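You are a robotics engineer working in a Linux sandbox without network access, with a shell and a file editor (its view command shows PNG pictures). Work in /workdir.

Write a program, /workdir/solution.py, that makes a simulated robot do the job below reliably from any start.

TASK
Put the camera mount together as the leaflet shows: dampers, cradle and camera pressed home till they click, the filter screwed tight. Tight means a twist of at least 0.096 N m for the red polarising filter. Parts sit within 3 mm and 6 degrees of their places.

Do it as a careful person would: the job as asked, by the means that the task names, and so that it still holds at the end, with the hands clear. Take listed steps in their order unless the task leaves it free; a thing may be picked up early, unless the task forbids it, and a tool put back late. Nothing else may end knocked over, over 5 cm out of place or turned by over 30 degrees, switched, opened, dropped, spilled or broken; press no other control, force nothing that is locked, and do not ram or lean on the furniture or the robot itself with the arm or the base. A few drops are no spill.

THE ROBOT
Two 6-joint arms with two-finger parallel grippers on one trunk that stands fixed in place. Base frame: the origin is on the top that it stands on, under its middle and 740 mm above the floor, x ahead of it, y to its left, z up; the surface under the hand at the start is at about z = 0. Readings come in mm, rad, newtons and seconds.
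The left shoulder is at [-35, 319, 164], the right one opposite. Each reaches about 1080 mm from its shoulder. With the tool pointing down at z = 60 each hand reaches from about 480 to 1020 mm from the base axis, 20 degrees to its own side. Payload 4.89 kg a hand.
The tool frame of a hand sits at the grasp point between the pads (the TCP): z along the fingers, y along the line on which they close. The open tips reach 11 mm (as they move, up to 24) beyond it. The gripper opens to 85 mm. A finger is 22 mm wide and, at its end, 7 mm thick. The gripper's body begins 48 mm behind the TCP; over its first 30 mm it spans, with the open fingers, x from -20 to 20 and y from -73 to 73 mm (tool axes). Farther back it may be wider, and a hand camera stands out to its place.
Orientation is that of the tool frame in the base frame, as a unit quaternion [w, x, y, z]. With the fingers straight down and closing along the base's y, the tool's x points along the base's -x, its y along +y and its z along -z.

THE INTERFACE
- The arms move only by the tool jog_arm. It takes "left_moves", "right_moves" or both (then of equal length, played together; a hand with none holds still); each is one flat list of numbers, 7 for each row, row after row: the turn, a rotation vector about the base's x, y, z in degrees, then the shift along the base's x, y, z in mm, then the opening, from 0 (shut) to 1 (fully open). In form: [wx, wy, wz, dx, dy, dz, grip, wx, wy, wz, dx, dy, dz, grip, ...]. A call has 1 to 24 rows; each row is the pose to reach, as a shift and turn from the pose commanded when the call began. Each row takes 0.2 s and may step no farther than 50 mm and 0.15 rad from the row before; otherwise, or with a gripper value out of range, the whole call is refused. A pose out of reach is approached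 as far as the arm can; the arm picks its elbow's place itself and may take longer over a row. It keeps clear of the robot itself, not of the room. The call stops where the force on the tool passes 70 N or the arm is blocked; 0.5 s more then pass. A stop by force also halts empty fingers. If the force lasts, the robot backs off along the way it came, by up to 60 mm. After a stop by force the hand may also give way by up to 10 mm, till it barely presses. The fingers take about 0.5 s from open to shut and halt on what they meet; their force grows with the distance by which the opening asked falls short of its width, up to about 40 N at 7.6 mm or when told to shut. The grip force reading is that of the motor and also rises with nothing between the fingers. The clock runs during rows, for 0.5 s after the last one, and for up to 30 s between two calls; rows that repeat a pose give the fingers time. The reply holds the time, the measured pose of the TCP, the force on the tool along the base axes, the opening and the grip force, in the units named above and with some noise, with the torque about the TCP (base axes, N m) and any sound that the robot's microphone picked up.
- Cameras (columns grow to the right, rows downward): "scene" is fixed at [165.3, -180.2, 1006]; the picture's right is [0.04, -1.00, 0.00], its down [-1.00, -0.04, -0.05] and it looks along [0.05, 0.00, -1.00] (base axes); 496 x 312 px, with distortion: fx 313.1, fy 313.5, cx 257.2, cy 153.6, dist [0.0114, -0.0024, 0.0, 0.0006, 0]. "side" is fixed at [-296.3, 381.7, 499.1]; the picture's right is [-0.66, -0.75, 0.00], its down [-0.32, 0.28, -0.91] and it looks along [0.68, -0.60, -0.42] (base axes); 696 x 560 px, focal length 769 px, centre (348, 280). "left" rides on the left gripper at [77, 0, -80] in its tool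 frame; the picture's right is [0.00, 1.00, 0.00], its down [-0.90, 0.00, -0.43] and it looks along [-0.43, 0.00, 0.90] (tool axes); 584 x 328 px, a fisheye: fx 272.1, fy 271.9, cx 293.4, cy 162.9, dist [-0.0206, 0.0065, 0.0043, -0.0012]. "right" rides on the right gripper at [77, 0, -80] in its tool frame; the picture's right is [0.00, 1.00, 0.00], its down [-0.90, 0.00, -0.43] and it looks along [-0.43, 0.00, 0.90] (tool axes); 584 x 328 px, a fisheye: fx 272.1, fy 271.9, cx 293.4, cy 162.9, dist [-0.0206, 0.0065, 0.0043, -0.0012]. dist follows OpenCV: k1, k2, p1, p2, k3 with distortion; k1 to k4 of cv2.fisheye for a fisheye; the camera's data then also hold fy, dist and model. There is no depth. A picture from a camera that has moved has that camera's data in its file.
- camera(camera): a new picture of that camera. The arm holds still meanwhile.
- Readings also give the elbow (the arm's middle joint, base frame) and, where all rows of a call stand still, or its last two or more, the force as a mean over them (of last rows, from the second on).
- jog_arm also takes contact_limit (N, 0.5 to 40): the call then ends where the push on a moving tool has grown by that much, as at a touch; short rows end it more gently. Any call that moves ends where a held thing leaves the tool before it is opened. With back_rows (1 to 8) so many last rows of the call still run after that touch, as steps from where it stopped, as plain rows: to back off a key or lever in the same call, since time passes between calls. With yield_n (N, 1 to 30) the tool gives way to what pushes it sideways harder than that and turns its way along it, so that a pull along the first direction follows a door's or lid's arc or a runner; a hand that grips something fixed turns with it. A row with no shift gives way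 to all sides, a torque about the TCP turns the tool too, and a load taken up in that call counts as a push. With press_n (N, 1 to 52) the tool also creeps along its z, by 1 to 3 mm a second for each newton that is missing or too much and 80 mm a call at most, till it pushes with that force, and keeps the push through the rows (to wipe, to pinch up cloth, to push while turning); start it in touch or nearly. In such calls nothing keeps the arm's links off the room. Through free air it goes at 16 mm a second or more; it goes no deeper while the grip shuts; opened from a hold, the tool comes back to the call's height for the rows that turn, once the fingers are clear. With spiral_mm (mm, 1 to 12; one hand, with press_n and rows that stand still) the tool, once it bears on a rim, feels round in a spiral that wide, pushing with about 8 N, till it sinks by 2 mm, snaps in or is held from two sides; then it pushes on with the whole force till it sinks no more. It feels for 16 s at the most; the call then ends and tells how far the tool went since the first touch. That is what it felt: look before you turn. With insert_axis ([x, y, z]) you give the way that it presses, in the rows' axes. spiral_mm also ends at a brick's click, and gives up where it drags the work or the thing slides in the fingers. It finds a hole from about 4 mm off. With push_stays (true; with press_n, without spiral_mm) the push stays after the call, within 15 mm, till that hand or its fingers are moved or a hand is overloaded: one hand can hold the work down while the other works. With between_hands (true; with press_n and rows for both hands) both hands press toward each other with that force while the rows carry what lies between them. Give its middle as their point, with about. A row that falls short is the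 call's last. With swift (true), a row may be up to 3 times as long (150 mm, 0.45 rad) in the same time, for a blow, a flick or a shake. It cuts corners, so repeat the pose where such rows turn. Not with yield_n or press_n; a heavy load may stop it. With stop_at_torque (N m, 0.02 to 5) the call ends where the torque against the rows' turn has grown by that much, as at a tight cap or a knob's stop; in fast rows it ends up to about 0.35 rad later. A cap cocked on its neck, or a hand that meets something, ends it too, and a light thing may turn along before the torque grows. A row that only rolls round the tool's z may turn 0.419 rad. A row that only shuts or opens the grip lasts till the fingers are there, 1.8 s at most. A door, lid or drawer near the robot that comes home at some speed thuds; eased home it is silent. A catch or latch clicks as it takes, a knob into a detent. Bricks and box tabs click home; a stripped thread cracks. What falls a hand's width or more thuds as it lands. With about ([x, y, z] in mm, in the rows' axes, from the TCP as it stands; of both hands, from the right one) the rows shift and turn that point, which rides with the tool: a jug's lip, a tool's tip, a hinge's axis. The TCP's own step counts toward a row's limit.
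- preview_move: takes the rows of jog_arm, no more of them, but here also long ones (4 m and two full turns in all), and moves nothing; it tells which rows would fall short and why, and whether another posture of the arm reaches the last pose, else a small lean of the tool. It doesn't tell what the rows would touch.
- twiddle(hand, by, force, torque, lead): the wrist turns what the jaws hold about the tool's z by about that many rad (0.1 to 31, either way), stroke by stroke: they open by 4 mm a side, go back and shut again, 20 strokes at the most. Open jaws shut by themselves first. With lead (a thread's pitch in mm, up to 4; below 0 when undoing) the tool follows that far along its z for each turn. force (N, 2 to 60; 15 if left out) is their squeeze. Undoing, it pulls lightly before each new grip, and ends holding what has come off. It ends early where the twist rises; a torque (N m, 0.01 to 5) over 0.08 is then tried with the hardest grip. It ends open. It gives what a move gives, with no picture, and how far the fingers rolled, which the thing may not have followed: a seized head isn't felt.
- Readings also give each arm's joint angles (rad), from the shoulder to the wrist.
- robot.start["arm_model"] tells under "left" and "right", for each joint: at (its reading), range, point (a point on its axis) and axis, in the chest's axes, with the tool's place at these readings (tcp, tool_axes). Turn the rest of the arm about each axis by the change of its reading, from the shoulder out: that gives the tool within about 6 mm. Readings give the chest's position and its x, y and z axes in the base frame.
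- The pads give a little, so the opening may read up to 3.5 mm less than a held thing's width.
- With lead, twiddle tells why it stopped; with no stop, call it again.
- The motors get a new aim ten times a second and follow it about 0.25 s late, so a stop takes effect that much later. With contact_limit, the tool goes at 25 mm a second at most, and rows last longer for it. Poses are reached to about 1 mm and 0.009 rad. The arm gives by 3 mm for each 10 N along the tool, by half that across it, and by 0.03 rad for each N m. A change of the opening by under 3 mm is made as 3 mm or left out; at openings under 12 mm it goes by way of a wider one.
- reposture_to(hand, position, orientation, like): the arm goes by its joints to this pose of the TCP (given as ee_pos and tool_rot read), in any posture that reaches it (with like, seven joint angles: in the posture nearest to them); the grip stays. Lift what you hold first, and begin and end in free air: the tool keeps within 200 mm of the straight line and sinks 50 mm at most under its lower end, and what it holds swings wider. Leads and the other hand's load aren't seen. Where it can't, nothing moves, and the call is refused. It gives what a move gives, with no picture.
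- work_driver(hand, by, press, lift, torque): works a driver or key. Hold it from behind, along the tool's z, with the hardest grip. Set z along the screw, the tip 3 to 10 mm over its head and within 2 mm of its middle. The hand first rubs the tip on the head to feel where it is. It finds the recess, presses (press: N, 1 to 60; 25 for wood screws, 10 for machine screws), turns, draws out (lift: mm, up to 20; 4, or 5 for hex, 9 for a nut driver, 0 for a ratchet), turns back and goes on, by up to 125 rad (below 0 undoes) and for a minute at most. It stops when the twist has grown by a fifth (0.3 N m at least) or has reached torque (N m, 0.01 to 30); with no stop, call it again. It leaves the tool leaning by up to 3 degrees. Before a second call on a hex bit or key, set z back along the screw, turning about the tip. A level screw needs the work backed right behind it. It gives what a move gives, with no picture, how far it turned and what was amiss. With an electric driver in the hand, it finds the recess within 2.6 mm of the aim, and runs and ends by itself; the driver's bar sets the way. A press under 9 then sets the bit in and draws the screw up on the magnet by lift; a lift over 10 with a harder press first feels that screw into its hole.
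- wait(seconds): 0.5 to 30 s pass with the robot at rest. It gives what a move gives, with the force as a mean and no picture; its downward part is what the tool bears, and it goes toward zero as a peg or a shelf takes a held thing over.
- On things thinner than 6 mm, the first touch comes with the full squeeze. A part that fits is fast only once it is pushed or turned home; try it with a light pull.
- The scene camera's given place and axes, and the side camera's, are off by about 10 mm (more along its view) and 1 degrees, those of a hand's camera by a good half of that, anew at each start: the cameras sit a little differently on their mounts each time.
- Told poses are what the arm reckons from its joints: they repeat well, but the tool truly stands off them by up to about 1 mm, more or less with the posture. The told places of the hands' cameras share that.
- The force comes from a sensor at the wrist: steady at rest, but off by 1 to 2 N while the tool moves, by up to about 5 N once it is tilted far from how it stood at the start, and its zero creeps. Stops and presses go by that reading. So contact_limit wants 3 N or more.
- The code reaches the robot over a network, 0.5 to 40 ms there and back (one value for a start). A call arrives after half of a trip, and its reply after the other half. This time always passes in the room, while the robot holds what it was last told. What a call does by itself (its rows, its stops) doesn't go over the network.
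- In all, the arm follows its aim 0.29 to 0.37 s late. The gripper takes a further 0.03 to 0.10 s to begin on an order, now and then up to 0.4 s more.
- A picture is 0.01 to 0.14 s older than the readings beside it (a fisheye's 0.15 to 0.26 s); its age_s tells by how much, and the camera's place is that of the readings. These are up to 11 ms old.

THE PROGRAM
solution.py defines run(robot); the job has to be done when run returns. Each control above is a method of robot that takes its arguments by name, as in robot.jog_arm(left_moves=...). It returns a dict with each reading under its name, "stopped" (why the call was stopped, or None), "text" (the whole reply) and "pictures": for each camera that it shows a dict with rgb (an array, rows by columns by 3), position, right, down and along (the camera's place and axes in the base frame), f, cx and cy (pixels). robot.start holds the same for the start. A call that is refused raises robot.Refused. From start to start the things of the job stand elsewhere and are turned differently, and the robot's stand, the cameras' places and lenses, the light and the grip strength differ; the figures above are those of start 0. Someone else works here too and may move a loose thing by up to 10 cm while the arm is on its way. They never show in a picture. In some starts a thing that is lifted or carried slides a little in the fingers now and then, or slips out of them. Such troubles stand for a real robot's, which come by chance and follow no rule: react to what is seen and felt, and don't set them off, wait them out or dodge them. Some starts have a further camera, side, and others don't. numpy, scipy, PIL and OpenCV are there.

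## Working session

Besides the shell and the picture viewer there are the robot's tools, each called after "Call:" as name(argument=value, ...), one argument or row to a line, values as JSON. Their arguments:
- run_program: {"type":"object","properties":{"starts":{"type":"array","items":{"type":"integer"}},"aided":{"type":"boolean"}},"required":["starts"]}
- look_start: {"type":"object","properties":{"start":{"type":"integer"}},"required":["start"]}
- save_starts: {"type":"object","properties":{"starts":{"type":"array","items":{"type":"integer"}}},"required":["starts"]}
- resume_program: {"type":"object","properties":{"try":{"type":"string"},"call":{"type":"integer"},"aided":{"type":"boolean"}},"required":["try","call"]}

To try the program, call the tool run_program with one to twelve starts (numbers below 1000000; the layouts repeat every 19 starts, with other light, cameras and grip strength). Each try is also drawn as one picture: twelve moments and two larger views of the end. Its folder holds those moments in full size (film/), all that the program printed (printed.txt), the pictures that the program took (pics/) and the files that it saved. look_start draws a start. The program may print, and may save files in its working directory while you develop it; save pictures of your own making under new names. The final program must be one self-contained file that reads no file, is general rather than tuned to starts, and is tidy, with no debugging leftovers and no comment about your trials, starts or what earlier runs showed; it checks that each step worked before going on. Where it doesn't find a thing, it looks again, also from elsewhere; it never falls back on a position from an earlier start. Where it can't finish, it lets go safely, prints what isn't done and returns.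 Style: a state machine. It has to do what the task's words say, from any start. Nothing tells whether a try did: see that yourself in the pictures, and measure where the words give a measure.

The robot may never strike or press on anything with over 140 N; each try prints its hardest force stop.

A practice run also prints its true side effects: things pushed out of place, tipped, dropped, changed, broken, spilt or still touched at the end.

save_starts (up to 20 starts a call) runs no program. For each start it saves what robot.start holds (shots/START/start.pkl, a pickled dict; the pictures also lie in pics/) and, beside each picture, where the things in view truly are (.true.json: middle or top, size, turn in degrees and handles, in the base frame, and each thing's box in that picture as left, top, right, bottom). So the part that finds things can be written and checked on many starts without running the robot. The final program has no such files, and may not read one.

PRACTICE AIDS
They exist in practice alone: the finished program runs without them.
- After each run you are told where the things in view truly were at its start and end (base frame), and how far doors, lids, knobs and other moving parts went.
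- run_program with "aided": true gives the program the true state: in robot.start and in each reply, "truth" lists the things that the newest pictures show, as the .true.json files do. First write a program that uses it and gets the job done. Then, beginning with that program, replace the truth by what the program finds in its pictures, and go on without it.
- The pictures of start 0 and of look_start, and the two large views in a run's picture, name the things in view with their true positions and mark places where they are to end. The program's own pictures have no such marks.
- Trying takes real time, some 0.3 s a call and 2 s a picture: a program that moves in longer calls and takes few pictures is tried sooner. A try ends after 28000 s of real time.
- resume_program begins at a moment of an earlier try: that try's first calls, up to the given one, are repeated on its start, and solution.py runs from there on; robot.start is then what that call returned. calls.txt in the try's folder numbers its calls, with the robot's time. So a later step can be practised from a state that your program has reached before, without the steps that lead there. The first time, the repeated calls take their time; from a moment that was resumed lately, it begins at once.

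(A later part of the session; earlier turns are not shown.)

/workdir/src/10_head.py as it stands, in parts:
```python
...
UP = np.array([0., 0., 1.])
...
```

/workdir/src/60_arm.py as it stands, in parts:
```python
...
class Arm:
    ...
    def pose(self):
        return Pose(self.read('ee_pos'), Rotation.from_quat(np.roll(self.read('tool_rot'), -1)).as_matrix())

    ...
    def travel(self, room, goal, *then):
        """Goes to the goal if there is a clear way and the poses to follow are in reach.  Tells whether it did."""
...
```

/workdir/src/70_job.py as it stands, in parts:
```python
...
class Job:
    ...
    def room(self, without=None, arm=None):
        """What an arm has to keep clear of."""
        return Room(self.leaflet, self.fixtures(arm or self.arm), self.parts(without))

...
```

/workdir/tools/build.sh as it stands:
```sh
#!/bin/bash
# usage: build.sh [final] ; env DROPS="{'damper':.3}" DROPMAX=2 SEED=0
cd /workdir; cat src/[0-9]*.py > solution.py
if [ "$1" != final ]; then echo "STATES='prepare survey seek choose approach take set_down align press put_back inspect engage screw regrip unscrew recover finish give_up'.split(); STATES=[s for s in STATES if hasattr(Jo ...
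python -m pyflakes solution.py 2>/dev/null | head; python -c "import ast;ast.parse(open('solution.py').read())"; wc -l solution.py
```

```bash
cd /workdir && sed -n 288,345p src/70_job.py; cat tools/debug.py; cat tools/trouble.sh tools/stats.py tools/sub.py
```

```text
        for angle in range(0, 181, 15):
            if self.arm.clearance_at(room, [Pose(tool.p, turn('z', -angle) @ tool.R)], KINDS['filter'].opening) < 0:
                return angle - 15
        return 180

    def seats(self):
        """The poses on the mount that the load can be brought to, the best first."""
        name, offset = self.steps_left[0]
        kind, room, beside, rated = KINDS[name], self.room(), self.room(without=self.mount), []
        for yaw in kind.alike:
            seat = Pose([*offset, kind.seat], turn('z', yaw))
            tool = self.mount.pose @ seat @ self.arm.load.pose.inverse()
            if self.arm.clearance_at(room, [self.viewpoint(tool)], self.arm.gap, self.arm.load) < 0:
                continue
            if self.arm.clearance_at(beside, [tool, tool + 40 * UP], kind.opening) < 0:
                continue
            merit = -abs(inverse('left', tool)[5] - self.arm.joints[5])
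            if name == 'damper':
                merit += 20 * heading(tool.yaw) @ heading(bearing(self.mount.pose.p - tool.p))
            elif name == 'filter':
                merit += self.sweep(beside, tool)
            rated.append((merit, yaw, seat))
        return [seat for _, _, seat in sorted(rated, reverse=True)]

    def viewpoint(self, seated):
        """The pose from which the load and its seat are both in the picture."""
        kind = KINDS[self.arm.load.kind]
        return seated + ((kind.lead + 10) * UP - kind.step_back * heading(seated.yaw))

    # -- actions that several states share

    def withdraw(self, goal):
        """Brings the hand to a resting pose, in several hops if it is in a corner.  Tells whether it got there."""
        arm, room = self.arm, self.room()
        for _ in range(6):
            if arm.travel(room, goal):
                return True
            hops = (70 * heading(bearing(goal.p - arm.pose.p) + swing) + 30 * UP for swing in (0, 45, -45, 90, -90))
            if not any(arm.travel(room, arm.pose + hop) for hop in hops):
                break
        return False

    def use(self, arm):
        """Gets the other arm out of the way, and this one ready."""
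        if arm is self.arm:
            return
        if not self.withdraw(LEFT_ASIDE if self.arm is self.left else READY['right']):
            raise Trouble(f'the {self.arm.hand} arm finds no way back')
        self.arm = arm
        if arm is self.left:
            self.right.follow([RIGHT_UPRIGHT, RIGHT_PARKED])
        else:
            self.right.follow([RIGHT_UPRIGHT, inverse('right', READY['right'])])
            if arm.camera_error is None:
                self.overview()

    def overview(self):
        """Pictures of the whole table.  The first ones that an arm takes also calibrate its camera."""


# ======== development hooks (not part of the final program)
def tilt_of(tool): return np.degrees(np.arctan2(-tool.R[2, 0], -tool.R[2, 2]))
import pickle as _pk, time as _tm, traceback as _tb, sys as _sys
_LOG = open('log.txt', 'w'); _N = [0]; _JOB = [None]; _STATE = ['']
def _log(*a):
    print(*a, file=_LOG); _LOG.flush()
def _r(v, n=1): return np.round(np.asarray(v, float), n).tolist()
_play = Arm.play; _DROP = [bool(DROPS)]; _DROPPED = Counter(); _RNG = None
def _play2(self, poses, **o):
    try:
        if self.load and _DROP[0] and not o and _sys._getframe(1).f_code.co_name == 'follow' and _STATE[0] in ('align', 'set_down') and _RNG.random() < DROPS.get(self.load.kind, 0) and _DROPPED[self.load.kind] < DROPMAX:
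            _DROPPED[self.load.kind] += 1
            if TOPPLE and self.load.kind in ('camera', 'filter'):
                j = _JOB[0]; _DROP[0] = False; t = float(_RNG.choice(TOPPLE))
                for _ in range(200):
                    goal = Pose([*SPOTS[_RNG.integers(len(SPOTS))], 65], hand_axes(_RNG.uniform(0, 360), t))
                    if apart(goal.p, j.mount.pose.p) > 90 and self.travel(j.room(), goal): break
                _DROP[0] = True; kind, self.load = self.load.kind, None; self.grip(85)
                raise Trouble(f'TEST TOPPLE {t} of the {kind}')
            k = max(0, len(poses) - 1 - int(_RNG.choice([0, 1, 2, 2, 3, 3, 4, 5, 6, 8]))); now = self.pose; rows = []; g = min(85, self.gap + 14) / 85
            for i, pose in enumerate((poses + [poses[-1]] * 3)[:k + 4]): rows += [*Rotation.from_matrix(pose.R @ now.R.T).as_rotvec(degrees=True), *(pose.p - now.p), g if i > k else 0]
            self.reading = self.robot.jog_arm(**{f'{self.hand}_moves': [float(x) for x in rows]})
            kind, self.load = self.load.kind, None
            raise Trouble(f'TEST DROP of the {kind}')
        return _play(self, poses, **o)
    finally:
        _N[0] += 1; l = self.reading
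        ex = [s.replace('the force on the tool changed by as much as was asked','TOUCH').split('; the commanded')[0][:200] for s in l['text'].split('\n') if not s.startswith(('left_', 'right_', 'chest', 't:', 'left joints', 'right joints'))]
        if o or ex or self.opening == 0 and len(poses) == 4 and not self.load:
            _log(f'   #{_N[0]} t{l["t"]}', self.hand[0], {k: v for k, v in o.items() if k != 'about'}, self.read('ee_pos'), round(self.side), 'aim', _r(poses[-1].p), 'F', self.read('contact_force'), 'Mz', self.read('moment')[2], 'gap', self.read('finger_gap'), self.read('grip_force'), ex or '')
Arm.play = _play2
_accepts = Arm.accepts
def _accepts2(self, stops, then):
    r = _accepts(self, stops, then); _N[0] += 1
    if not r: _log('   preview refuses', _r(forward(self.hand, stops[-1])[0].p, 0), _r(stops[-1], 2))
    return r
Arm.accepts = _accepts2
_look = Arm.look
def _look2(self):
    r = self.robot.camera(camera=self.hand); _N[0] += 1; p = r['pictures'][self.hand]; j = _JOB[0]
    def pp(x): return None if x is None else (x.p, x.R)
    _pk.dump(dict(picture=p, cal=self.camera_error, truth=r.get('truth'), tool=pp(self.pose), hand=self.hand, gap=self.read('finger_gap'), state=_STATE[0], t=self.reading['t'],
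                  loose=[(x.kind, pp(x.pose)) for x in j.loose], load=self.load and (self.load.kind, pp(self.load.pose)), mount=pp(j.mount.pose), riders=[(x.kind, pp(x.pose)) for x in j.mount.riders],
                  part=j.part and (j.part.kind, pp(j.part.pose)), leaflet=j.leaflet and j.leaflet.__dict__), open(f'look{_N[0]:03d}.pkl', 'wb'))
    _log(f'   #{_N[0]} look', self.hand[0], _r(self.pose.p, 0), round(self.side), round(tilt_of(self.pose)))
    return View(p, self.pose, self.read('finger_gap'), np.zeros(6) if self.camera_error is None else self.camera_error)
Arm.look = _look2
_fit = fit
def fit(views, outlines, start, *a, **k):
    f = _fit(views, outlines, start, *a, **k); who = _sys._getframe(1).f_code.co_name
    if who not in ('<genexpr>', 'finds') and not (who == 'spot' and _sys._getframe(2).f_code.co_name != 'locate'):
        d = f.pose.p - start.p; w = Rotation.from_matrix(f.pose.R @ start.R.T).as_rotvec(degrees=True)
        if len(a) > 1: d, w = a[1].T @ d, a[1].T @ w
        _log(f'      fit {who}/{outlines[0].channel}', _r(f.pose.p), 'd', _r(d), 'w', _r(w), f'score {f.score:.2f} shown {f.shown:.2f}')
    return f
def _wrap(name):
    f = getattr(Job, name)
    def g(self):
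        _STATE[0] = name; _log(f'{name} {self.part.kind if self.part else ""} t{self.arm.reading["t"]} cpu{_tm.process_time():.0f}')
        _before = self.arm.pose
        try: r = f(self)
        except Exception as e:
            _log('  !!', repr(e))
            if not isinstance(e, Trouble): _log(_tb.format_exc())
            raise
        if name == 'survey': _log('   stock', ' '.join('%s(%d,%d,%d/%d)' % (p.kind[:3], *p.middle, p.pose.slant) for p in self.parts()), dict(self.missing()) or '')
        if name == 'screw' and self.thread: self.thread.turned = getattr(self.thread, 'turned', 0) + np.degrees(angle_between(_before, self.arm.pose)); _log('   turned', round(self.thread.turned))
        if name == 'take' and self.grasp: _log('   grasp', self.arm.hand, self.grasp.purpose, round(tilt_of(self.grasp.pose)), self.grasp.tilt, self.grasp.opening)
        return r
    setattr(Job, name, g)
for _n in STATES: _wrap(_n)
_examine = Job.examine
def _examine2(self, part, side):
    _examine(self, part, side)
    if part.kind in self.suspects or part.lying and part.kind != 'damper': _log('   examined %s(%d,%d,%d/%d)' % (part.kind[:3], *part.middle, part.pose.slant))
Job.examine = _examine2
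def run(robot):
    global _RNG
    _RNG = np.random.default_rng(int(robot.start['pictures']['left']['rgb'].sum()) + SEED)
    _JOB[0] = Job(robot)
    try: _JOB[0].run()
    except Exception as e: _log(_tb.format_exc()); print('CRASH', repr(e)[:150])
#!/bin/bash
# usage: trouble.sh run [lines before]
for d in runs/$1*; do if grep -q '!!' $d/log.txt; then echo "== $d"; grep -v ' look [lr]' $d/log.txt | grep -B${2:-2} '!!' | grep -v '^--' | sed 's/stopped in row [0-9]* ([a-z]* hand): //' | cut -c1-190; fi; done
import re,glob,sys,collections,numpy as np
S=collections.defaultdict(list)
for d in sorted(glob.glob(f'runs/{sys.argv[1]}*')):
    L=open(d+'/log.txt').read().split('\n'); st=''; sc=[]; g=[]
    for l in L:
        if l and l[0]!=' ': st=' '.join(l.split()[:2])
        m=re.search(r'fit (\S+) .* d (\[.*?\]) w (\[.*?\]) score (\S+) shown',l)
        if m: S[st+' '+m[1].split('/')[0]].append((float(m[4]),d.split('t')[-1],eval(m[2]),eval(m[3])))
        m=re.search(r"'press_n': (\d+), 'stop_at_torque': (\S+)\} (\[.*?\]) (\S+) aim.*Mz (\S+) gap",l)
        if m: sc.append(f"{'S' if float(m[2])>.12 else ''}{'!' if 'stopped' in l else ''}{m[5]}")
        m=re.search(r'turned (\d+)',l)
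        if m: t=m[1]
        m=re.search(r'gap \S+ (\d\d\.\d)',l)
        if m: g.append(float(m[1]))
    print(d[9:],'grip',round(np.median(g)) if g else '', 'turned',t if sc else '',' '.join(sc), 'presses',sum(l.startswith('press') for l in L),'snaps',sum('snap' in l for l in L), 'takes',sum(l.startswith('take') for l in L))
if len(sys.argv)>2:
  for k,v in sorted(S.items()):
    v.sort(); D=np.array([x[2] for x in v]); W=np.array([x[3] for x in v]); print(k,len(v),'low',[(x[0],x[1]) for x in v[:3]],'med',v[len(v)//2][0],'maxd',abs(D).max(0),abs(W).max(0))
import glob,sys
def sub(*pairs):
    files={f:open(f).read() for f in sorted(glob.glob('/workdir/src/[0-9]*.py'))}
    for a,b in zip(pairs[::2],pairs[1::2]):
        hits=[f for f,s in files.items() if a in s]
        if len(hits)!=1 or files[hits[0]].count(a)!=1: print('!!! NO UNIQUE MATCH',len(hits),a[:90]); continue
        files[hits[0]]=files[hits[0]].replace(a,b)
    for f,s in files.items(): open(f,'w').write(s)
```

```bash
cd /workdir && cat src/45_find.py src/40_fit.py src/30_view.py
```

```text
# ---------------------------------------------------------------- searching the table

CELL = 1.5
WORK_AREA = (0., 600., -580., 210.)

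# What gives a part away from above: the map it shows in, at which height, its marks there, and the headings
# to try.  A find has to reach the score when its outline is fitted, and a colourless part has to be plain at
# the points given.
Clue = namedtuple('Clue', 'map height marks headings score plain', defaults=[None])
CLUES = {
    'plate': Clue('detail', PLATE_TOP, [block(42, 6, 1, [0])] + [rings([(3.5, 0)], *pin) for pin in PINS]
                  + [block(90, 1, .1, [0], y=y) for y in (-35.5, 35.5)]
                  + [block(1, 50, .1, [0], x=x) for x in (-58.5, 58.5)], range(0, 180, 4), .45,
                  rings([(r, PLATE_TOP) for r in (8, 16, 24)])),
    'damper': Clue('blue', 10, [rings([(9, 0)])], [0], .5),
    'cradle': Clue('orange', 3, [block(100, 58, 6, [0])], range(0, 180, 6), .45),
    'camera': Clue('dark', 38, [rings([(16, 0)])], [0], .45, block(52, 35, 3, [4, 26])),
    'filter': Clue('red', 8, [rings([(2.5, 0)], *15 * heading(a)[:2]) for a in range(0, 360, 10)], [0], .42),
}
# A toppled part is a mere blob: its map, height and radius, and the ways in which it can rest (spin, slant).
TOPPLED = {'camera': ('creased', 33, 18, [(0, 90), (90, 90), (0, 137), (0, 180)]), 'filter': ('red', 20, 8, [(0, 90)])}


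def top_view(views, leaflet, name, height):
    """One of the views' maps laid on the level plane at that height, averaged over the views."""
    x, y = np.meshgrid(np.arange(*WORK_AREA[:2], CELL), np.arange(*WORK_AREA[2:], CELL))
    plane = np.dstack([x, y, height + 0 * x])
    total, count = np.zeros(x.shape, np.float32), np.zeros(x.shape, np.float32)
    for view in views:
        if name == 'detail':
            light = np.nan_to_num(view.sample(cv2.GaussianBlur(view.channel['light'], (0, 0), .6), plane))
            layer = np.minimum(cv2.morphologyEx(light, cv2.MORPH_BLACKHAT, np.ones((7, 7), np.uint8)), 1)
        else:
            layer = np.nan_to_num(view.sample(view.mask[name], plane))
        weight = (view.sample(view.hidden, plane) == 0) / norm(plane - view.pose.p, axis=2) ** 2 * 1e5
        total += layer * weight
        count += weight
    return np.where(leaflet.distance(plane) > 3, total / (count + 1e-3), 0), plane


def peaks(image, least, count):
    """The image's highest peaks, the highest first."""
    tops = np.argwhere((image == cv2.dilate(image, np.ones((15, 15), np.uint8))) & (image > least))
    return sorted(map(tuple, tops), key=lambda at: -image[at])[:count]


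def distinct(things, place, distance):
    """The things that are not that near to an earlier one."""
    return [a for k, a in enumerate(things) if all(apart(place(a), place(b)) > distance for b in things[:k])]


def hollow(views, pose):
    """Whether a filter shows its threaded side: the far inner wall is red where the glass would be grey."""
    red = bright = 0.
    for view in views:
        eye = pose.inverse()(view.pose.p) - 11 * UP
        if .4 * eye[2] < norm(eye[:2]) < 3 * eye[2] and norm(eye) < 230:
            wall = pose([[13 * heading(bearing(-eye) + a) + z * UP for a in range(-40, 41, 5)] for z in (4, 5, 6)])
            red += np.nansum(view.sample(view.channel['red'], wall)) / wall[..., 0].size
            bright += .01 - np.nansum(view.sample(view.channel['dark'], wall)) / wall[..., 0].size
    return red > .45 * bright


class Search:
    """A search of the views for parts like that one, on the table or on the plate."""

    def __init__(self, views, leaflet, part, plate=None):
        self.views, self.leaflet, self.part, self.plate = views, leaflet, part, plate
        self.clue = CLUES['cradle' if part.cradled else part.kind]
        self.height = self.clue.height + KINDS['cradle'].seat * part.cradled
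        self.on_table = 1
        if self.clue.plain is not None:
            self.on_table = np.minimum(cv2.blur(top_view(views, leaflet, 'table', 0)[0], (75, 75)) / .65, 1) ** 2

    def places(self, height):
        """How well, and where, the marks match at that height; the best place first."""
        clue = self.clue
        image, plane = top_view(self.views, self.leaflet, clue.map, height)
        half = int((max(norm(mark, axis=1).max() for mark in clue.marks) + 5) / CELL)
        padded = cv2.copyMakeBorder(image, half, half, half, half, cv2.BORDER_REFLECT_101)
        matches = []
        for yaw in clue.headings:
            pattern = np.zeros((2 * half + 1,) * 2, np.float32)
            for mark in clue.marks:
                corners = ((mark @ turn('z', yaw).T)[:, :2] / CELL + half) * 16
                cv2.fillConvexPoly(pattern, cv2.convexHull(corners.astype(np.int32)), 1, shift=4)
            pattern -= pattern.mean()
            matches.append(cv2.matchTemplate(padded, pattern / np.sqrt((pattern ** 2).sum()), cv2.TM_CCORR))
        variance = cv2.blur(image ** 2, pattern.shape) - cv2.blur(image, pattern.shape) ** 2
        best = np.max(matches, 0) / np.sqrt((variance + .005) * pattern.size) * self.on_table
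        which = np.argmax(matches, 0)
        return [(best[at], Pose(plane[at], turn('z', clue.headings[which[at]]))) for at in peaks(best, .2, 8)]

    def level_guesses(self):
        """For each likely place, the poses in which the part is laid out or set down."""
        kind = self.part.kind
        for _, marks in self.places(self.height):
            on_plate = bool(self.plate) and np.all(abs(self.plate.inverse()(marks.p)[:2]) < (57, 34))
            place = Pose([*marks.p[:2], PLATE_TOP * on_plate], marks.R)
            yaws = (0, 180) if self.part.riders else range(0, 180, 15) if kind == 'camera' else [0]
            lying = range(0, 360, 45) if kind == 'damper' else []
            yield [place.turned(yaw) for yaw in yaws] + [place.turned(yaw) @ LYING for yaw in lying]

    def toppled_guesses(self):
        """For each likely place, the poses in which the part rests there after toppling."""
        name, height, radius, rests = TOPPLED[self.part.kind]
        rests = [Part(self.part.kind, Pose([0, 0, 0], turn('y', slant)).turned(spin)) for spin, slant in rests]
        rests = [rest.pose + [-rest.middle[0], 0, -rest.surface()[:, 2].min()] for rest in rests]
        image, plane = top_view(self.views, self.leaflet, name, height)
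        image = np.minimum(image, .25) * (self.leaflet.distance(plane) > 25)
        blob, around = (cv2.GaussianBlur(image, (0, 0), size * radius / CELL) for size in (1, 2.5))
        for at in peaks((blob - around) * self.on_table, .01, 14):
            yield [Pose([*plane[at][:2], 0], turn('z', yaw)) @ rest for rest in rests for yaw in range(0, 360, 30)]

    def leaning_guesses(self):
        """For each likely place, at any height, poses of the part at all sorts of slants."""
        matches = sorted((m for height in range(8, 90, 10) for m in self.places(height)), key=lambda m: -m[0])
        yaws = (0, 180) if len(self.clue.headings) > 1 else range(0, 360, 30)
        spins = [0] if KINDS[self.part.kind].alike is ROUND else (0, 90)
        for _, place in distinct(matches, lambda match: match[1].p, 15)[:4]:
            yield [place.turned(yaw + spin) @ Pose([0, 0, 0], turn('y', slant)) @ Pose(-self.height * UP).turned(-spin)
                   for yaw, spin, slant in itertools.product(yaws, spins, (12, 40, 65, 90))]

    def plain(self, view, pose):
        if self.clue.plain is None:
            return True
        marked = view.sample(view.mask['red'] | view.mask['orange'] | view.mask['dark'], pose(self.clue.plain)[None])
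        return np.nan_to_num(marked).mean() < .35

    def finds(self, fallen=False):
        """The parts that the views show, the clearest first.  A fallen one may lie anyhow."""
        outlines, finds = self.part.outlines(), []
        guesses = [(starts, ON_TABLE, (5, 3), 1) for starts in self.level_guesses()]
        if fallen:
            guesses += [(starts, ANYHOW, (5, 3), .9) for starts in self.leaning_guesses()]
        if fallen and self.part.kind in TOPPLED:
            guesses += [(starts, ON_TABLE, (12, 7, 3), .9) for starts in self.toppled_guesses()]
        for starts, slack, reaches, trust in guesses:
            place = starts[0].p
            views = sorted(self.views, key=lambda v: norm(v.pose.p - place) + 1e3 * (not v.shows(place)))[:3 + fallen]
            rough = sorted((fit(views, outlines, start, slack, reaches=reaches) for start in starts),
                           key=lambda f: -f.evidence)
            slack = ANYHOW if rough[0].pose.slant > UPSIDE_DOWN else slack
            best = max((fit(views, outlines, f.pose, slack) for f in rough[:3]), key=lambda f: f.evidence)
            if best.score * trust > self.clue.score and best.shown > .4 and self.plain(views[0], best.pose):
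                flipped = self.part.kind == 'filter' and hollow(views, best.pose)
                finds.append((best.score * trust, Part(self.part.kind, best.pose @ FLIPPED if flipped else best.pose)))
        finds = [find for _, find in sorted(finds, key=lambda f: -f[0]) if find.surface()[:, 2].min() > -4]
        return distinct(finds, lambda find: find.middle, 13)


def find_tray(views, leaflet):
    """The extent (x from, x to, y from, y to) of the red scrap tray, or None."""
    image, plane = top_view(views, leaflet, 'red', 15)
    count, patches, stats, _ = cv2.connectedComponentsWithStats(np.uint8(image > .4))
    for k in range(1, count):
        if stats[k, cv2.CC_STAT_AREA] * CELL ** 2 > 4000:
            x, y, _ = plane[patches == k].T
            return x.min(), x.max(), y.min(), y.max()
    return None


# ---------------------------------------------------------------- fitting a part's outline to pictures

def silhouette(view, outline, pose, height, spacing):
    """Points of the part (in its own frame) that form its outline in a view, and their outward directions."""
    hulls, points, normals, owners = [], [], [], []
    eye = pose.inverse()(view.pose.p)[2]
    covers = [cover for cover in outline.over if eye > cover[:, 2].min()]
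    covers += [cover for cover in outline.under if eye < cover[:, 2].max()]
    for k, piece in enumerate([*outline.pieces, *covers]):
        flat = view.cast(pose(piece), height)[:, :2]
        order = cv2.convexHull(flat.astype(np.float32), returnPoints=False)[:, 0]
        order = np.r_[order, order[0]]
        sides = np.diff(flat[order], axis=0)
        lengths = norm(sides, axis=1) + 1e-9
        outward = sides[:, ::-1] * [1, -1] / lengths[:, None]
        hulls.append((flat[order[:-1]], outward))
        ends = np.r_[0, np.cumsum(lengths)]
        along = np.linspace(0, ends[-1], int(np.clip(ends[-1] / spacing, 6, 600)), endpoint=False)
        points.append(np.stack([np.interp(along, ends, piece[order, i]) for i in range(3)], 1))
        normals.append(outward[np.searchsorted(ends, along, 'right') - 1])
        owners.append(np.full(len(along), k))
    points, normals, owners = np.vstack(points), np.vstack(normals), np.concatenate(owners)
    flat = view.cast(pose(points), height)[:, :2]
    shown = owners < len(outline.pieces)
    for k, (corners, outward) in enumerate(hulls):
        shown &= (owners == k) | ((flat @ outward.T - (corners * outward).sum(1)).max(1) > 0)
    return points[shown], np.c_[normals, np.zeros(len(normals))][shown]


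Edges = namedtuple('Edges', 'view height pixel points normals found weight')


def find_edges(view, outline, pose, reach):
    """Seeks the outline's edge in the picture, up to reach mm (and 2 pixels at least) to either side."""
    middle = pose(np.vstack(outline.pieces).mean(0))
    pixel = norm(middle - view.pose.p) / view.focal[0]
    points, normals = silhouette(view, outline, pose, middle[2], 2.5 * pixel)
    flat = view.cast(pose(points), middle[2])
    count = int(2 * max(2, reach / pixel)) + 2
    offsets = np.arange(-count, count + 1) * pixel / 2
    across = flat[:, None] + normals[:, None] * offsets[:, None]
    profile = view.sample(view.channel[outline.channel], across)
    slope = -2 * gaussian_filter1d(np.nan_to_num(profile), 1.2, order=1, mode='nearest')
    slope = slope * outline.sign if outline.sign else np.maximum(slope, -.8 * slope)
    best = 1 + np.argmax((slope * (1 - .5 * (offsets / offsets[-1]) ** 2))[:, 1:-1], axis=1)
    before, peak, after = (slope[np.arange(len(best)), best + k] for k in (-1, 0, 1))
    shift = np.clip((before - after) / np.minimum(2 * (before - 2 * peak + after), -1e-6), -.5, .5)
    found = flat + normals * (offsets[best] + shift * pixel / 2)[:, None]
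    weight = np.clip(peak / .06 - .4, 0, 1)
    weight[np.isnan(profile).any(1)] = np.nan
    weight[view.sample(view.hidden, found[:, None])[:, 0] > 0] = np.nan
    seen = ~np.isnan(weight)
    return Edges(view, middle[2], pixel, points[seen], normals[seen], found[seen], weight[seen]), len(points)


def misfit(edges, pose):
    """How far, in pixels, each edge that was found lies from the outline of the part in that pose."""
    return np.concatenate([((e.found - e.view.cast(pose(e.points), e.height)) * e.normals).sum(1) / e.pixel
                           for e in edges])


Fit = namedtuple('Fit', 'pose score shown evidence')
ON_TABLE = (20, 20, 0, 0, 0, .5)
ANYHOW = (20, 20, 15, .4, .4, .4)


def fit(views, outlines, start, slack=ON_TABLE, axes=np.eye(3), reaches=(4, 2, 1, 1)):
    """Moves the part from start until its outlines lie on the pictures' edges.

    slack tells how far it may well be off: in mm along the axes, then in rad about them.  The score is
    the share of the visible outline that is borne out, shown is the share of it that is visible, and
    evidence weighs fits against each other.
    """
    free = np.diag(np.array(slack, float))[np.array(slack) > 0]

    def moved(amounts):
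        step = amounts @ free
        return Pose(start.p + axes @ step[:3], Rotation.from_rotvec(axes @ step[3:]).as_matrix() @ start.R)

    amounts = np.zeros(len(free))
    for reach in reaches:
        edges, counts = zip(*(find_edges(v, o, moved(amounts), reach) for v in views for o in outlines))
        weight = np.concatenate([e.weight for e in edges])
        if weight.sum() < 8:
            return Fit(start, 0., 0., -np.inf)
        miss = misfit(edges, moved(amounts))
        slopes = np.stack([(miss - misfit(edges, moved(amounts + d))) / 1e-3 for d in np.eye(len(free)) * 1e-3], 1)
        step = np.zeros(len(free))
        for scale in (reach * 2, reach, reach * .6, reach * .6):
            trust = weight / (1 + ((miss - slopes @ step) / scale) ** 2) ** 2
            weighted = slopes.T * trust
            step = np.linalg.solve(weighted @ slopes + np.eye(len(free)), weighted @ miss - amounts)
        amounts = amounts + step
    support = weight * np.exp(-(misfit(edges, moved(amounts)) / 1.2) ** 2)
    return Fit(moved(amounts), support.mean(), len(weight) / sum(counts), (support - .3).sum())


# ---------------------------------------------------------------- pictures

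class View:
    """A hand camera's picture, with the camera's place corrected by its error on the mount."""

    def __init__(self, picture, tool, gap, error):
        self.rgb, self.tool, self.gap = picture['rgb'], tool, gap
        u, _, vt = np.linalg.svd(np.c_[picture['right'], picture['down'], picture['along']])
        self.told = Pose(picture['position'], u @ vt)
        self.dist = picture['dist']
        self.focal = np.array([picture['f'], picture['fy']])
        self.centre = np.array([picture['cx'], picture['cy']])
        self.correct(error)
        self.split_colours()
        self.mask_fingers()

    def correct(self, error):
        self.pose = self.told @ Pose(error[:3], Rotation.from_rotvec(error[3:]).as_matrix())

    def split_colours(self):
        """Channels in which the parts stand out, scaled so that the grey table is white."""
        height, width = self.rgb.shape[:2]
        middle = self.rgb[:height * 3 // 5, width // 4:-width // 4].reshape(-1, 3).astype(np.float32)
        grey = middle[(np.ptp(middle, axis=1) < .3 * middle.max(1)) & (middle.max(1) > 50)]
        table = np.median(grey if len(grey) else middle + 1, axis=0)
        r, g, b = cv2.split(cv2.GaussianBlur(self.rgb / table, (0, 0), .6))
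        light = (r + g + b) / 3
        warm = (r - b) / (r + b + .3)
        yellow = (g - b) / np.maximum(r - b, .05)
        self.mask = {'blue': warm < -.3,
                     'orange': (warm > .28) & (yellow > .13) & (yellow < .65),
                     'red': (warm > .28) & (yellow <= .13),
                     'dark': np.maximum(np.maximum(r, g), b) < .4,
                     'table': (abs(warm) < .1) & (light > .4)}
        self.channel = {'blue': 1.3 * b - 1.8 * r, 'orange': 1.2 * r - 1.5 * b, 'red': 1.3 * r - 1.6 * g,
                        'dark': -1.3 * np.maximum(r, g), 'light': 4 * np.log(light + .1)}
        fine, coarse = (gaussian_gradient_magnitude(self.channel['light'], size) for size in (1, 3))
        self.mask['creased'] = (fine - coarse > .03) & binary_erosion(self.mask['table'], iterations=4)

    def mask_fingers(self):
        half, tip = self.gap / 2, finger_reach(self.gap)
        pad = [(11, half + y, tip - z) for y, z in ((0, 0), (7, 0), (13, 6), (14, 38), (0, 38))]
        links = [(14, half - 1, tip - 33), (14, half + 28, tip - 35), (20, 16, -75), (20, 75, -75)]
        self.hidden = np.zeros(self.rgb.shape[:2], np.uint8)
        for piece, side in itertools.product((pad, links), (-1, 1)):
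            self.hide(self.tool(np.vstack([np.array(piece) * [face, side, 1] for face in (-1, 1)])))

    def hide(self, points):
        """Leaves the convex body with these corners out of the picture."""
        body = cv2.fillConvexPoly(0 * self.hidden, cv2.convexHull(self.pixels(points).round().astype(np.int32)), 1)
        self.hidden = self.hidden | cv2.dilate(body, np.ones((5, 5), np.uint8))

    def without(self, parts):
        view = copy.copy(self)
        for part in parts:
            view.hide(part.surface())
        return view

    def bend(self, angle):
        return angle * np.polyval([*self.dist[::-1], 1.], angle * angle)

    def pixels(self, points):
        v = (np.asarray(points, float) - self.pose.p) @ self.pose.R
        r = np.hypot(v[..., 0], v[..., 1]) + 1e-9
        angle = np.minimum(np.arctan2(r, v[..., 2]), 1.5)
        return v[..., :2] * (self.bend(angle) / r)[..., None] * self.focal + self.centre

    def rays(self, pixels):
        d = (pixels - self.centre) / self.focal
        r = norm(d, axis=-1) + 1e-9
        angle = r
        for _ in range(5):
            angle = angle + r - self.bend(angle)
        return np.concatenate([d * (np.sin(angle) / r)[..., None], np.cos(angle)[..., None]], -1) @ self.pose.R.T

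    def cast(self, points, height):
        """Where the rays through these points meet the level plane at that height."""
        v = points - self.pose.p
        return self.pose.p + v * ((height - self.pose.p[2]) / v[..., 2:])

    def sample(self, image, points):
        """The image's values where a 2-d array of points appears; NaN outside the picture."""
        if not points.size:
            return points[..., 0]
        uv = self.pixels(points).astype(np.float32)
        values = cv2.remap(image.astype(np.float32), uv[..., 0], uv[..., 1], cv2.INTER_LINEAR, borderValue=np.nan)
        return np.where(norm(uv - self.centre, axis=-1) < 285, values, np.nan)

    def shows(self, point):
        """Whether the point and what lies close around it are in the picture and clear of the fingers."""
        return bool(np.all(self.sample(self.hidden, (point + rings([(15, 0)]))[None]) == 0))
```

```bash
cd /workdir && sed -n 262,290p src/70_job.py; grep -v ' look [lr]' runs/034_start29/log.txt | sed 's/stopped in row [0-9]* ([a-z]* hand): //' | cut -c1-200 | grep -n -B14 -A6 -m1 'in the way under'
```

```text
        if part.kind == 'plate':
            return self.roomy(part.pose)
        grasp = next(self.grasps(self.left, part), None)
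        return grasp is not None and grasp.purpose != 'move'

    def places_to_put(self):
        """Tool poses that put the load down at a free spot, the nearest spots first; and how it will then lie."""
        arm, load, room = self.arm, self.arm.load, self.room()
        corners = np.vstack([hand_balls(self.grasp.width)[:4, :3], load.middle])
        here, body = arm.pose(load.middle), np.vstack([load.surface(), load.pose.p])
        spots = sorted(SPOTS, key=lambda spot: apart(spot, here))
        for space, spot, swing in itertools.product((28, 16), spots, (0, 30, -30, 60, -60, 90, -90, 135, -135, 180)):
            axes = hand_axes(arm.side + swing, self.grasp.tilt)
            lowest = min((body @ axes.T)[:, 2].min(), (corners @ axes.T)[:, 2].min() - 7)
            put = Pose(np.r_[spot - (axes @ load.middle)[:2], -lowest], axes)
            after = Part(load.kind, put @ load.pose)
            if not after.lying:
                after.pose = Pose([*after.pose.p[:2], 0], turn('z', after.pose.yaw))
            points = after.points()
            if room.clearance(np.c_[points, np.full(len(points), space)]) < 0:
                continue
            if arm.clearance_at(room, [put, put + 30 * UP], min(85, self.grasp.width + 20)) > 3 and self.handy(after):
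                yield put, after.pose

    def sweep(self, room, tool):
        """How far, up to half a turn, the hand can roll clockwise from that pose."""
        for angle in range(0, 181, 15):
            if self.arm.clearance_at(room, [Pose(tool.p, turn('z', -angle) @ tool.R)], KINDS['filter'].opening) < 0:
                return angle - 15
110-set_down damper t319.8 cpu12
111-   #238 t326.6 l {'contact_limit': 3.5} [248.4, -29.3, 24.3] 160 aim [248.2, -29.3, 19.5] F [0.4, 0.1, 0.9] Mz 0.01 gap 12.3 33.7 ['TOUCH']
112-seek damper t330.1 cpu12
113-      fit spot/light [362.1, -112.8, 0.0] d [-0.1, -0.2, 0.0] w [0.0, 0.0, -0.0] score 0.74 shown 1.00
114-choose plate t334.8 cpu12
115-approach damper t334.8 cpu12
116-      fit spot/blue [239.9, -26.7, 9.8] d [-0.4, -0.4, 0.0] w [0.0, 0.0, 0.9] score 0.87 shown 1.00
117-take damper t347.3 cpu13
118-   #255 t351.2 l {'contact_limit': 5} [254.1, -32.4, 26.7] -20 aim [254.7, -32.0, 26.4] F [-1.0, 1.1, -1.0] Mz 0.05 gap 36.4 0.1 
119-      fit take/blue [239.0, -26.6, 8.4] d [-0.1, -0.2, 0.0] w [0.0, 0.0, -0.8] score 0.86 shown 1.00
120-   #257 t353.0 l {} [254.1, -32.4, 26.6] -20 aim [254.1, -32.4, 26.7] F [-0.8, 1.1, -0.8] Mz 0.05 gap 12.7 33.2 
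121-   grasp left stand 20 -45 36
122-set_down damper t354.4 cpu13
123-   #262 t360.6 l {'contact_limit': 3.5} [239.4, -39.3, 44.1] 40 aim [239.2, -39.0, 19.5] F [2.2, -1.2, -0.5] Mz 0.21 gap 7.2 33.5 ['TOUCH']
124:  !! Trouble('something is in the way under the damper')
125-recover damper t360.6 cpu13
126-set_down damper t362.4 cpu13
127-   #267 t367.8 l {'contact_limit': 3.5} [272.4, -123.7, 44.1] 100 aim [272.4, -123.9, 19.5] F [-1.3, 1.8, -2.7] Mz -0.11 gap 7.2 33.8 ['TOUCH']
128-  !! Trouble('something is in the way under the damper')
129-  !! Trouble('something is in the way under the damper')
130-recover damper t367.8 cpu13
```

```bash
cd /workdir && grep -v ' look [lr]' runs/034_start29/log.txt | sed -n '123,200p' | grep '#' | cut -c1-220; sed -n 255,268p runs/034_start29/calls.txt | cut -c1-400; ls runs/034_start29/ runs/034_start29/film | head -80
```

```text
   #262 t360.6 l {'contact_limit': 3.5} [239.4, -39.3, 44.1] 40 aim [239.2, -39.0, 19.5] F [2.2, -1.2, -0.5] Mz 0.21 gap 7.2 33.5 ['stopped in row 3 (left hand): TOUCH']
   #267 t367.8 l {'contact_limit': 3.5} [272.4, -123.7, 44.1] 100 aim [272.4, -123.9, 19.5] F [-1.3, 1.8, -2.7] Mz -0.11 gap 7.2 33.8 ['stopped in row 2 (left hand): TOUCH']
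   #272 t374.5 l {'contact_limit': 3.5} [192.4, -144.6, 44.1] 100 aim [192.3, -143.9, 19.5] F [-1.0, 1.2, -2.7] Mz -0.1 gap 7.2 33.5 ['stopped in row 3 (left hand): TOUCH']
   #277 t381.2 l {'contact_limit': 3.5} [252.6, -224.2, 44.2] 100 aim [252.3, -223.9, 19.5] F [-0.5, 1.2, -2.1] Mz -0.06 gap 7.2 33.2 ['stopped in row 3 (left hand): TOUCH']
   #282 t389.4 l {'contact_limit': 3.5} [344.1, -207.8, 43.9] -171 aim [343.9, -207.7, 19.5] F [-1.8, 2.5, 0.0] Mz 0.32 gap 7.2 33.6 ['stopped in row 3 (left hand): TOUCH']
   #287 t396.1 l {'contact_limit': 3.5} [323.0, -295.5, 44.2] 159 aim [323.2, -295.0, 19.5] F [-2.5, 3.0, -1.5] Mz 0.19 gap 7.2 33.3 ['stopped in row 3 (left hand): TOUCH']
   #292 t403.5 l {'contact_limit': 3.5} [421.1, -260.7, 44.0] -141 aim [420.9, -261.1, 19.5] F [-0.8, 1.0, 1.2] Mz 0.19 gap 7.2 33.2 ['stopped in row 3 (left hand): TOUCH']
   #297 t411.7 l {'contact_limit': 3.5} [421.7, -40.9, 44.1] -141 aim [420.9, -41.1, 19.5] F [-1.0, 1.5, 1.1] Mz 0.21 gap 7.2 33.9 ['stopped in row 3 (left hand): TOUCH']
   #302 t418.5 l {'contact_limit': 3.5} [334.9, -16.8, 44.1] -111 aim [335.0, -16.8, 19.5] F [0.6, 0.5, 2.7] Mz -0.02 gap 7.2 32.7 ['stopped in row 2 (left hand): TOUCH']
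   #307 t426.4 l {'contact_limit': 3.5} [408.2, -175.6, 43.9] -81 aim [407.7, -176.1, 19.5] F [2.6, -1.2, 3.5] Mz -0.21 gap 7.2 33.3 ['stopped in row 3 (left hand): TOUCH']
   #313 t441.1 l {'contact_limit': 4} [407.9, -176.0, 44.1] -81 aim [407.6, -175.7, 15.0] F [1.6, -0.8, 3.1] Mz -0.14 gap 7.2 33.2 ['stopped in row 17 (left hand): TOUCH']
255 351.2 s jog_arm
256 351.2 s camera
257 353.0 s jog_arm
258 354.4 s jog_arm
259 354.5 s preview_move
260 358.2 s jog_arm
261 359.5 s jog_arm
262 360.6 s jog_arm
263 362.4 s jog_arm
264 362.6 s preview_move
265 365.5 s jog_arm
266 366.8 s jog_arm
267 367.8 s jog_arm
268 369.7 s jog_arm
runs/034_start29/:
calls.txt
film
film.png
log.txt
look011.pkl
look015.pkl
look019.pkl
look024.pkl
look028.pkl
look032.pkl
look036.pkl
look040.pkl
look044.pkl
look050.pkl
look063.pkl
look067.pkl
look073.pkl
look080.pkl
look091.pkl
look096.pkl
look102.pkl
look115.pkl
look119.pkl
look125.pkl
look132.pkl
look145.pkl
look149.pkl
look155.pkl
look168.pkl
look173.pkl
look180.pkl
look193.pkl
look197.pkl
look203.pkl
look209.pkl
look222.pkl
look226.pkl
look232.pkl
look245.pkl
look250.pkl
look256.pkl
pics
printed.txt
solution.py

runs/034_start29/film:
00_0s.png
01_25s.png
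02_52s.png
03_75s.png
04_98s.png
05_126s.png
06_150s.png
07_194s.png
08_241s.png
09_301s.png
10_370s.png
11_445s.png
```

```bash
cd /workdir && python - <<'E'
import sys; sys.path.insert(0,'tools'); from sub import sub
sub("""            if arm.travel(self.room(), put + 18 * UP, put + -6 * UP):""","""            if arm.travel(self.room(), put + 28 * UP, put + -6 * UP):""",
"""        if arm.pose.p[2] > put.p[2] + 11:
            x, y, _ = pose.p""","""        if arm.pose.p[2] > put.p[2] + 11 and not self.felt:     # a second early touch: the load hangs low
            x, y, _ = pose.p""")
E
tools/build.sh; ls start0/pics; ls shots | head -30; cat tools/dev.py
```

```text
1629 solution.py
000_left.json
000_left.png
000_right.json
000_right.png
000_scene.json
000_scene.png
000_side.json
000_side.png
0
1
10
11
12
13
14
15
16
17
18
2
3
4
5
6
7
8
9
import glob,pickle,json,sys,os,time
for _f in sorted(glob.glob('/workdir/src/[0-9]*.py')): exec(compile(open(_f).read(),_f,'exec'))
CALS=pickle.load(open('/workdir/v/cals.pkl','rb'))
def load(f,cal=None):
    p,last,truth=pickle.load(open(f,'rb'))
    if cal is None: cal=CALS.get(os.path.dirname(f),CALS['runs/005_start10'])
    v=View(p,tcp(last),last['left_finger_gap'],cal); v.last=last; v.truth=truth; v.name=f; return v
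def tcp(last,h='left'):
    q=last[h+'_tool_rot']; return Pose(last[h+'_ee_pos'],Rotation.from_quat([q[1],q[2],q[3],q[0]]).as_matrix())
def truepose(t):
    k=t['name'].split()[-1]; c=np.array(t['centre'])
    if k=='damper' and t['tilt']>45:
        R=turn('z',t['yaw']+180)@turn('y',90); return k,Pose(np.r_[c[:2],8.5]-13*R[:,2],R)
    return k,Pose([c[0],c[1],t['foot_top_z'][0]],turn('z',t['yaw']))
def overlay(v,items,size=110,sc=3,centre=None):
    im=cv2.resize((255*(v.rgb[...,::-1]/255.)**.8).astype(np.uint8),None,fx=sc,fy=sc,interpolation=cv2.INTER_CUBIC)
    for kind,pose in items:
        for o in OUTLINES[kind]:
            e,_=find_edges(v,o,pose,1)
            if not len(e.points): continue
            for a,b,w in zip(v.pixels(pose(e.points)),v.pixels(e.found),e.weight):
                cv2.circle(im,tuple(((a+.5)*sc-.5).round().astype(int)),1,(0,255,0),-1)
                if w>.3: cv2.circle(im,tuple(((b+.5)*sc-.5).round().astype(int)),0,(255,0,255),-1)
    if size is None: return im
    c=v.pixels(items[0][1]([0,0,12]) if centre is None else centre)*sc
    return cv2.getRectSubPix(im,(size*sc,size*sc),(float(round(c[0])),float(round(c[1]))))
def grid(ims,cols,out='v/a.png',labels=None):
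    ims=[i.copy() for i in ims]
    for i,l in zip(ims,labels or []): cv2.putText(i,l,(3,14),0,.45,(0,255,255),1)
    while len(ims)%cols: ims.append(0*ims[0])
    cv2.imwrite(out,np.vstack([np.hstack(ims[i:i+cols]) for i in range(0,len(ims),cols)]))
def look(run,n,gap=85):
    d=pickle.load(open(glob.glob(f'/workdir/runs/{run}*')[0]+f'/look{n:03d}.pkl' if isinstance(n,int) else n,'rb'))
    v=View(d['picture'],Pose(*d['tool']),d.get('gap',gap),d['cal'] if d['cal'] is not None else np.zeros(6)); v.d=d; v.truth=d['truth']; v.tool=Pose(*d['tool'])
    v.mount=Part('plate',d['mount'] and Pose(*d['mount']),[Part(k,Pose(*p)) for k,p in d['riders']])
    v.load=d['load'] and Part(d['load'][0],v.tool@Pose(*d['load'][1])); v.part=d['part'] and d['part'][1] and Part(d['part'][0],Pose(*d['part'][1]))
    v.leaflet=None
    if d['leaflet']: v.leaflet=Leaflet.__new__(Leaflet); v.leaflet.__dict__.update(d['leaflet'])
    return v
def draw(v,parts,box=(152,432,90,328),sc=2,mask=True):
    im=cv2.resize((255*(v.rgb[...,::-1]/255.)**.7).astype(np.uint8),None,fx=sc,fy=sc,interpolation=cv2.INTER_CUBIC)
    if mask: cv2.drawContours(im,cv2.findContours(cv2.resize(v.hidden,None,fx=sc,fy=sc,interpolation=0),cv2.RETR_LIST,cv2.CHAIN_APPROX_NONE)[0],-1,(0,200,255),1)
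    for p in parts:
        if not p or not p.pose: continue
        for o in p.outlines():
            e,_=find_edges(v,o,p.pose,1)
            if not len(e.points): continue
            for a,b,w in zip(v.pixels(p.pose(e.points)),v.pixels(e.found),e.weight):
                cv2.circle(im,tuple(((a+.5)*sc-.5).round().astype(int)),1,(0,255,0) if w>.5 else (0,0,255),-1)
    return im[int(box[2]*sc):int(box[3]*sc),int(box[0]*sc):int(box[1]*sc)]
def crop(v,c,size=90,sc=4):
    im=cv2.resize((255*(v.rgb[...,::-1]/255.)**.7).astype(np.uint8),None,fx=sc,fy=sc,interpolation=cv2.INTER_CUBIC)
    c=v.pixels(c)*sc
    return cv2.getRectSubPix(im,(size*sc,size*sc),(float(round(c[0])),float(round(c[1]))))
def looks(run,lo=0,hi=9999):
    ns=sorted(int(f.split('look')[1][:-4]) for f in glob.glob(glob.glob(f'/workdir/runs/{run}*')[0]+'/look*.pkl'))
    for n in ns:
        if lo<=n<=hi:
            v=look(run,n); v.n=n; yield v
def show(run,lo,hi,name,far=400,size=110,sc=2,cols=5):
    ims=[];lab=[]
    for v in looks(run,lo,hi):
        t=[t for t in v.truth or [] if name in t['name'].split()[-1]]
        if t and norm(np.array(t[0]['centre'])-v.pose.p)<far and v.shows(np.array(t[0]['centre'])):
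            ims.append(crop(v,t[0]['centre'],size,sc)); lab.append(f"{v.n} {t[0].get('tilt')}"); last=t[0]
    print(last); grid(ims,cols,labels=lab)
```

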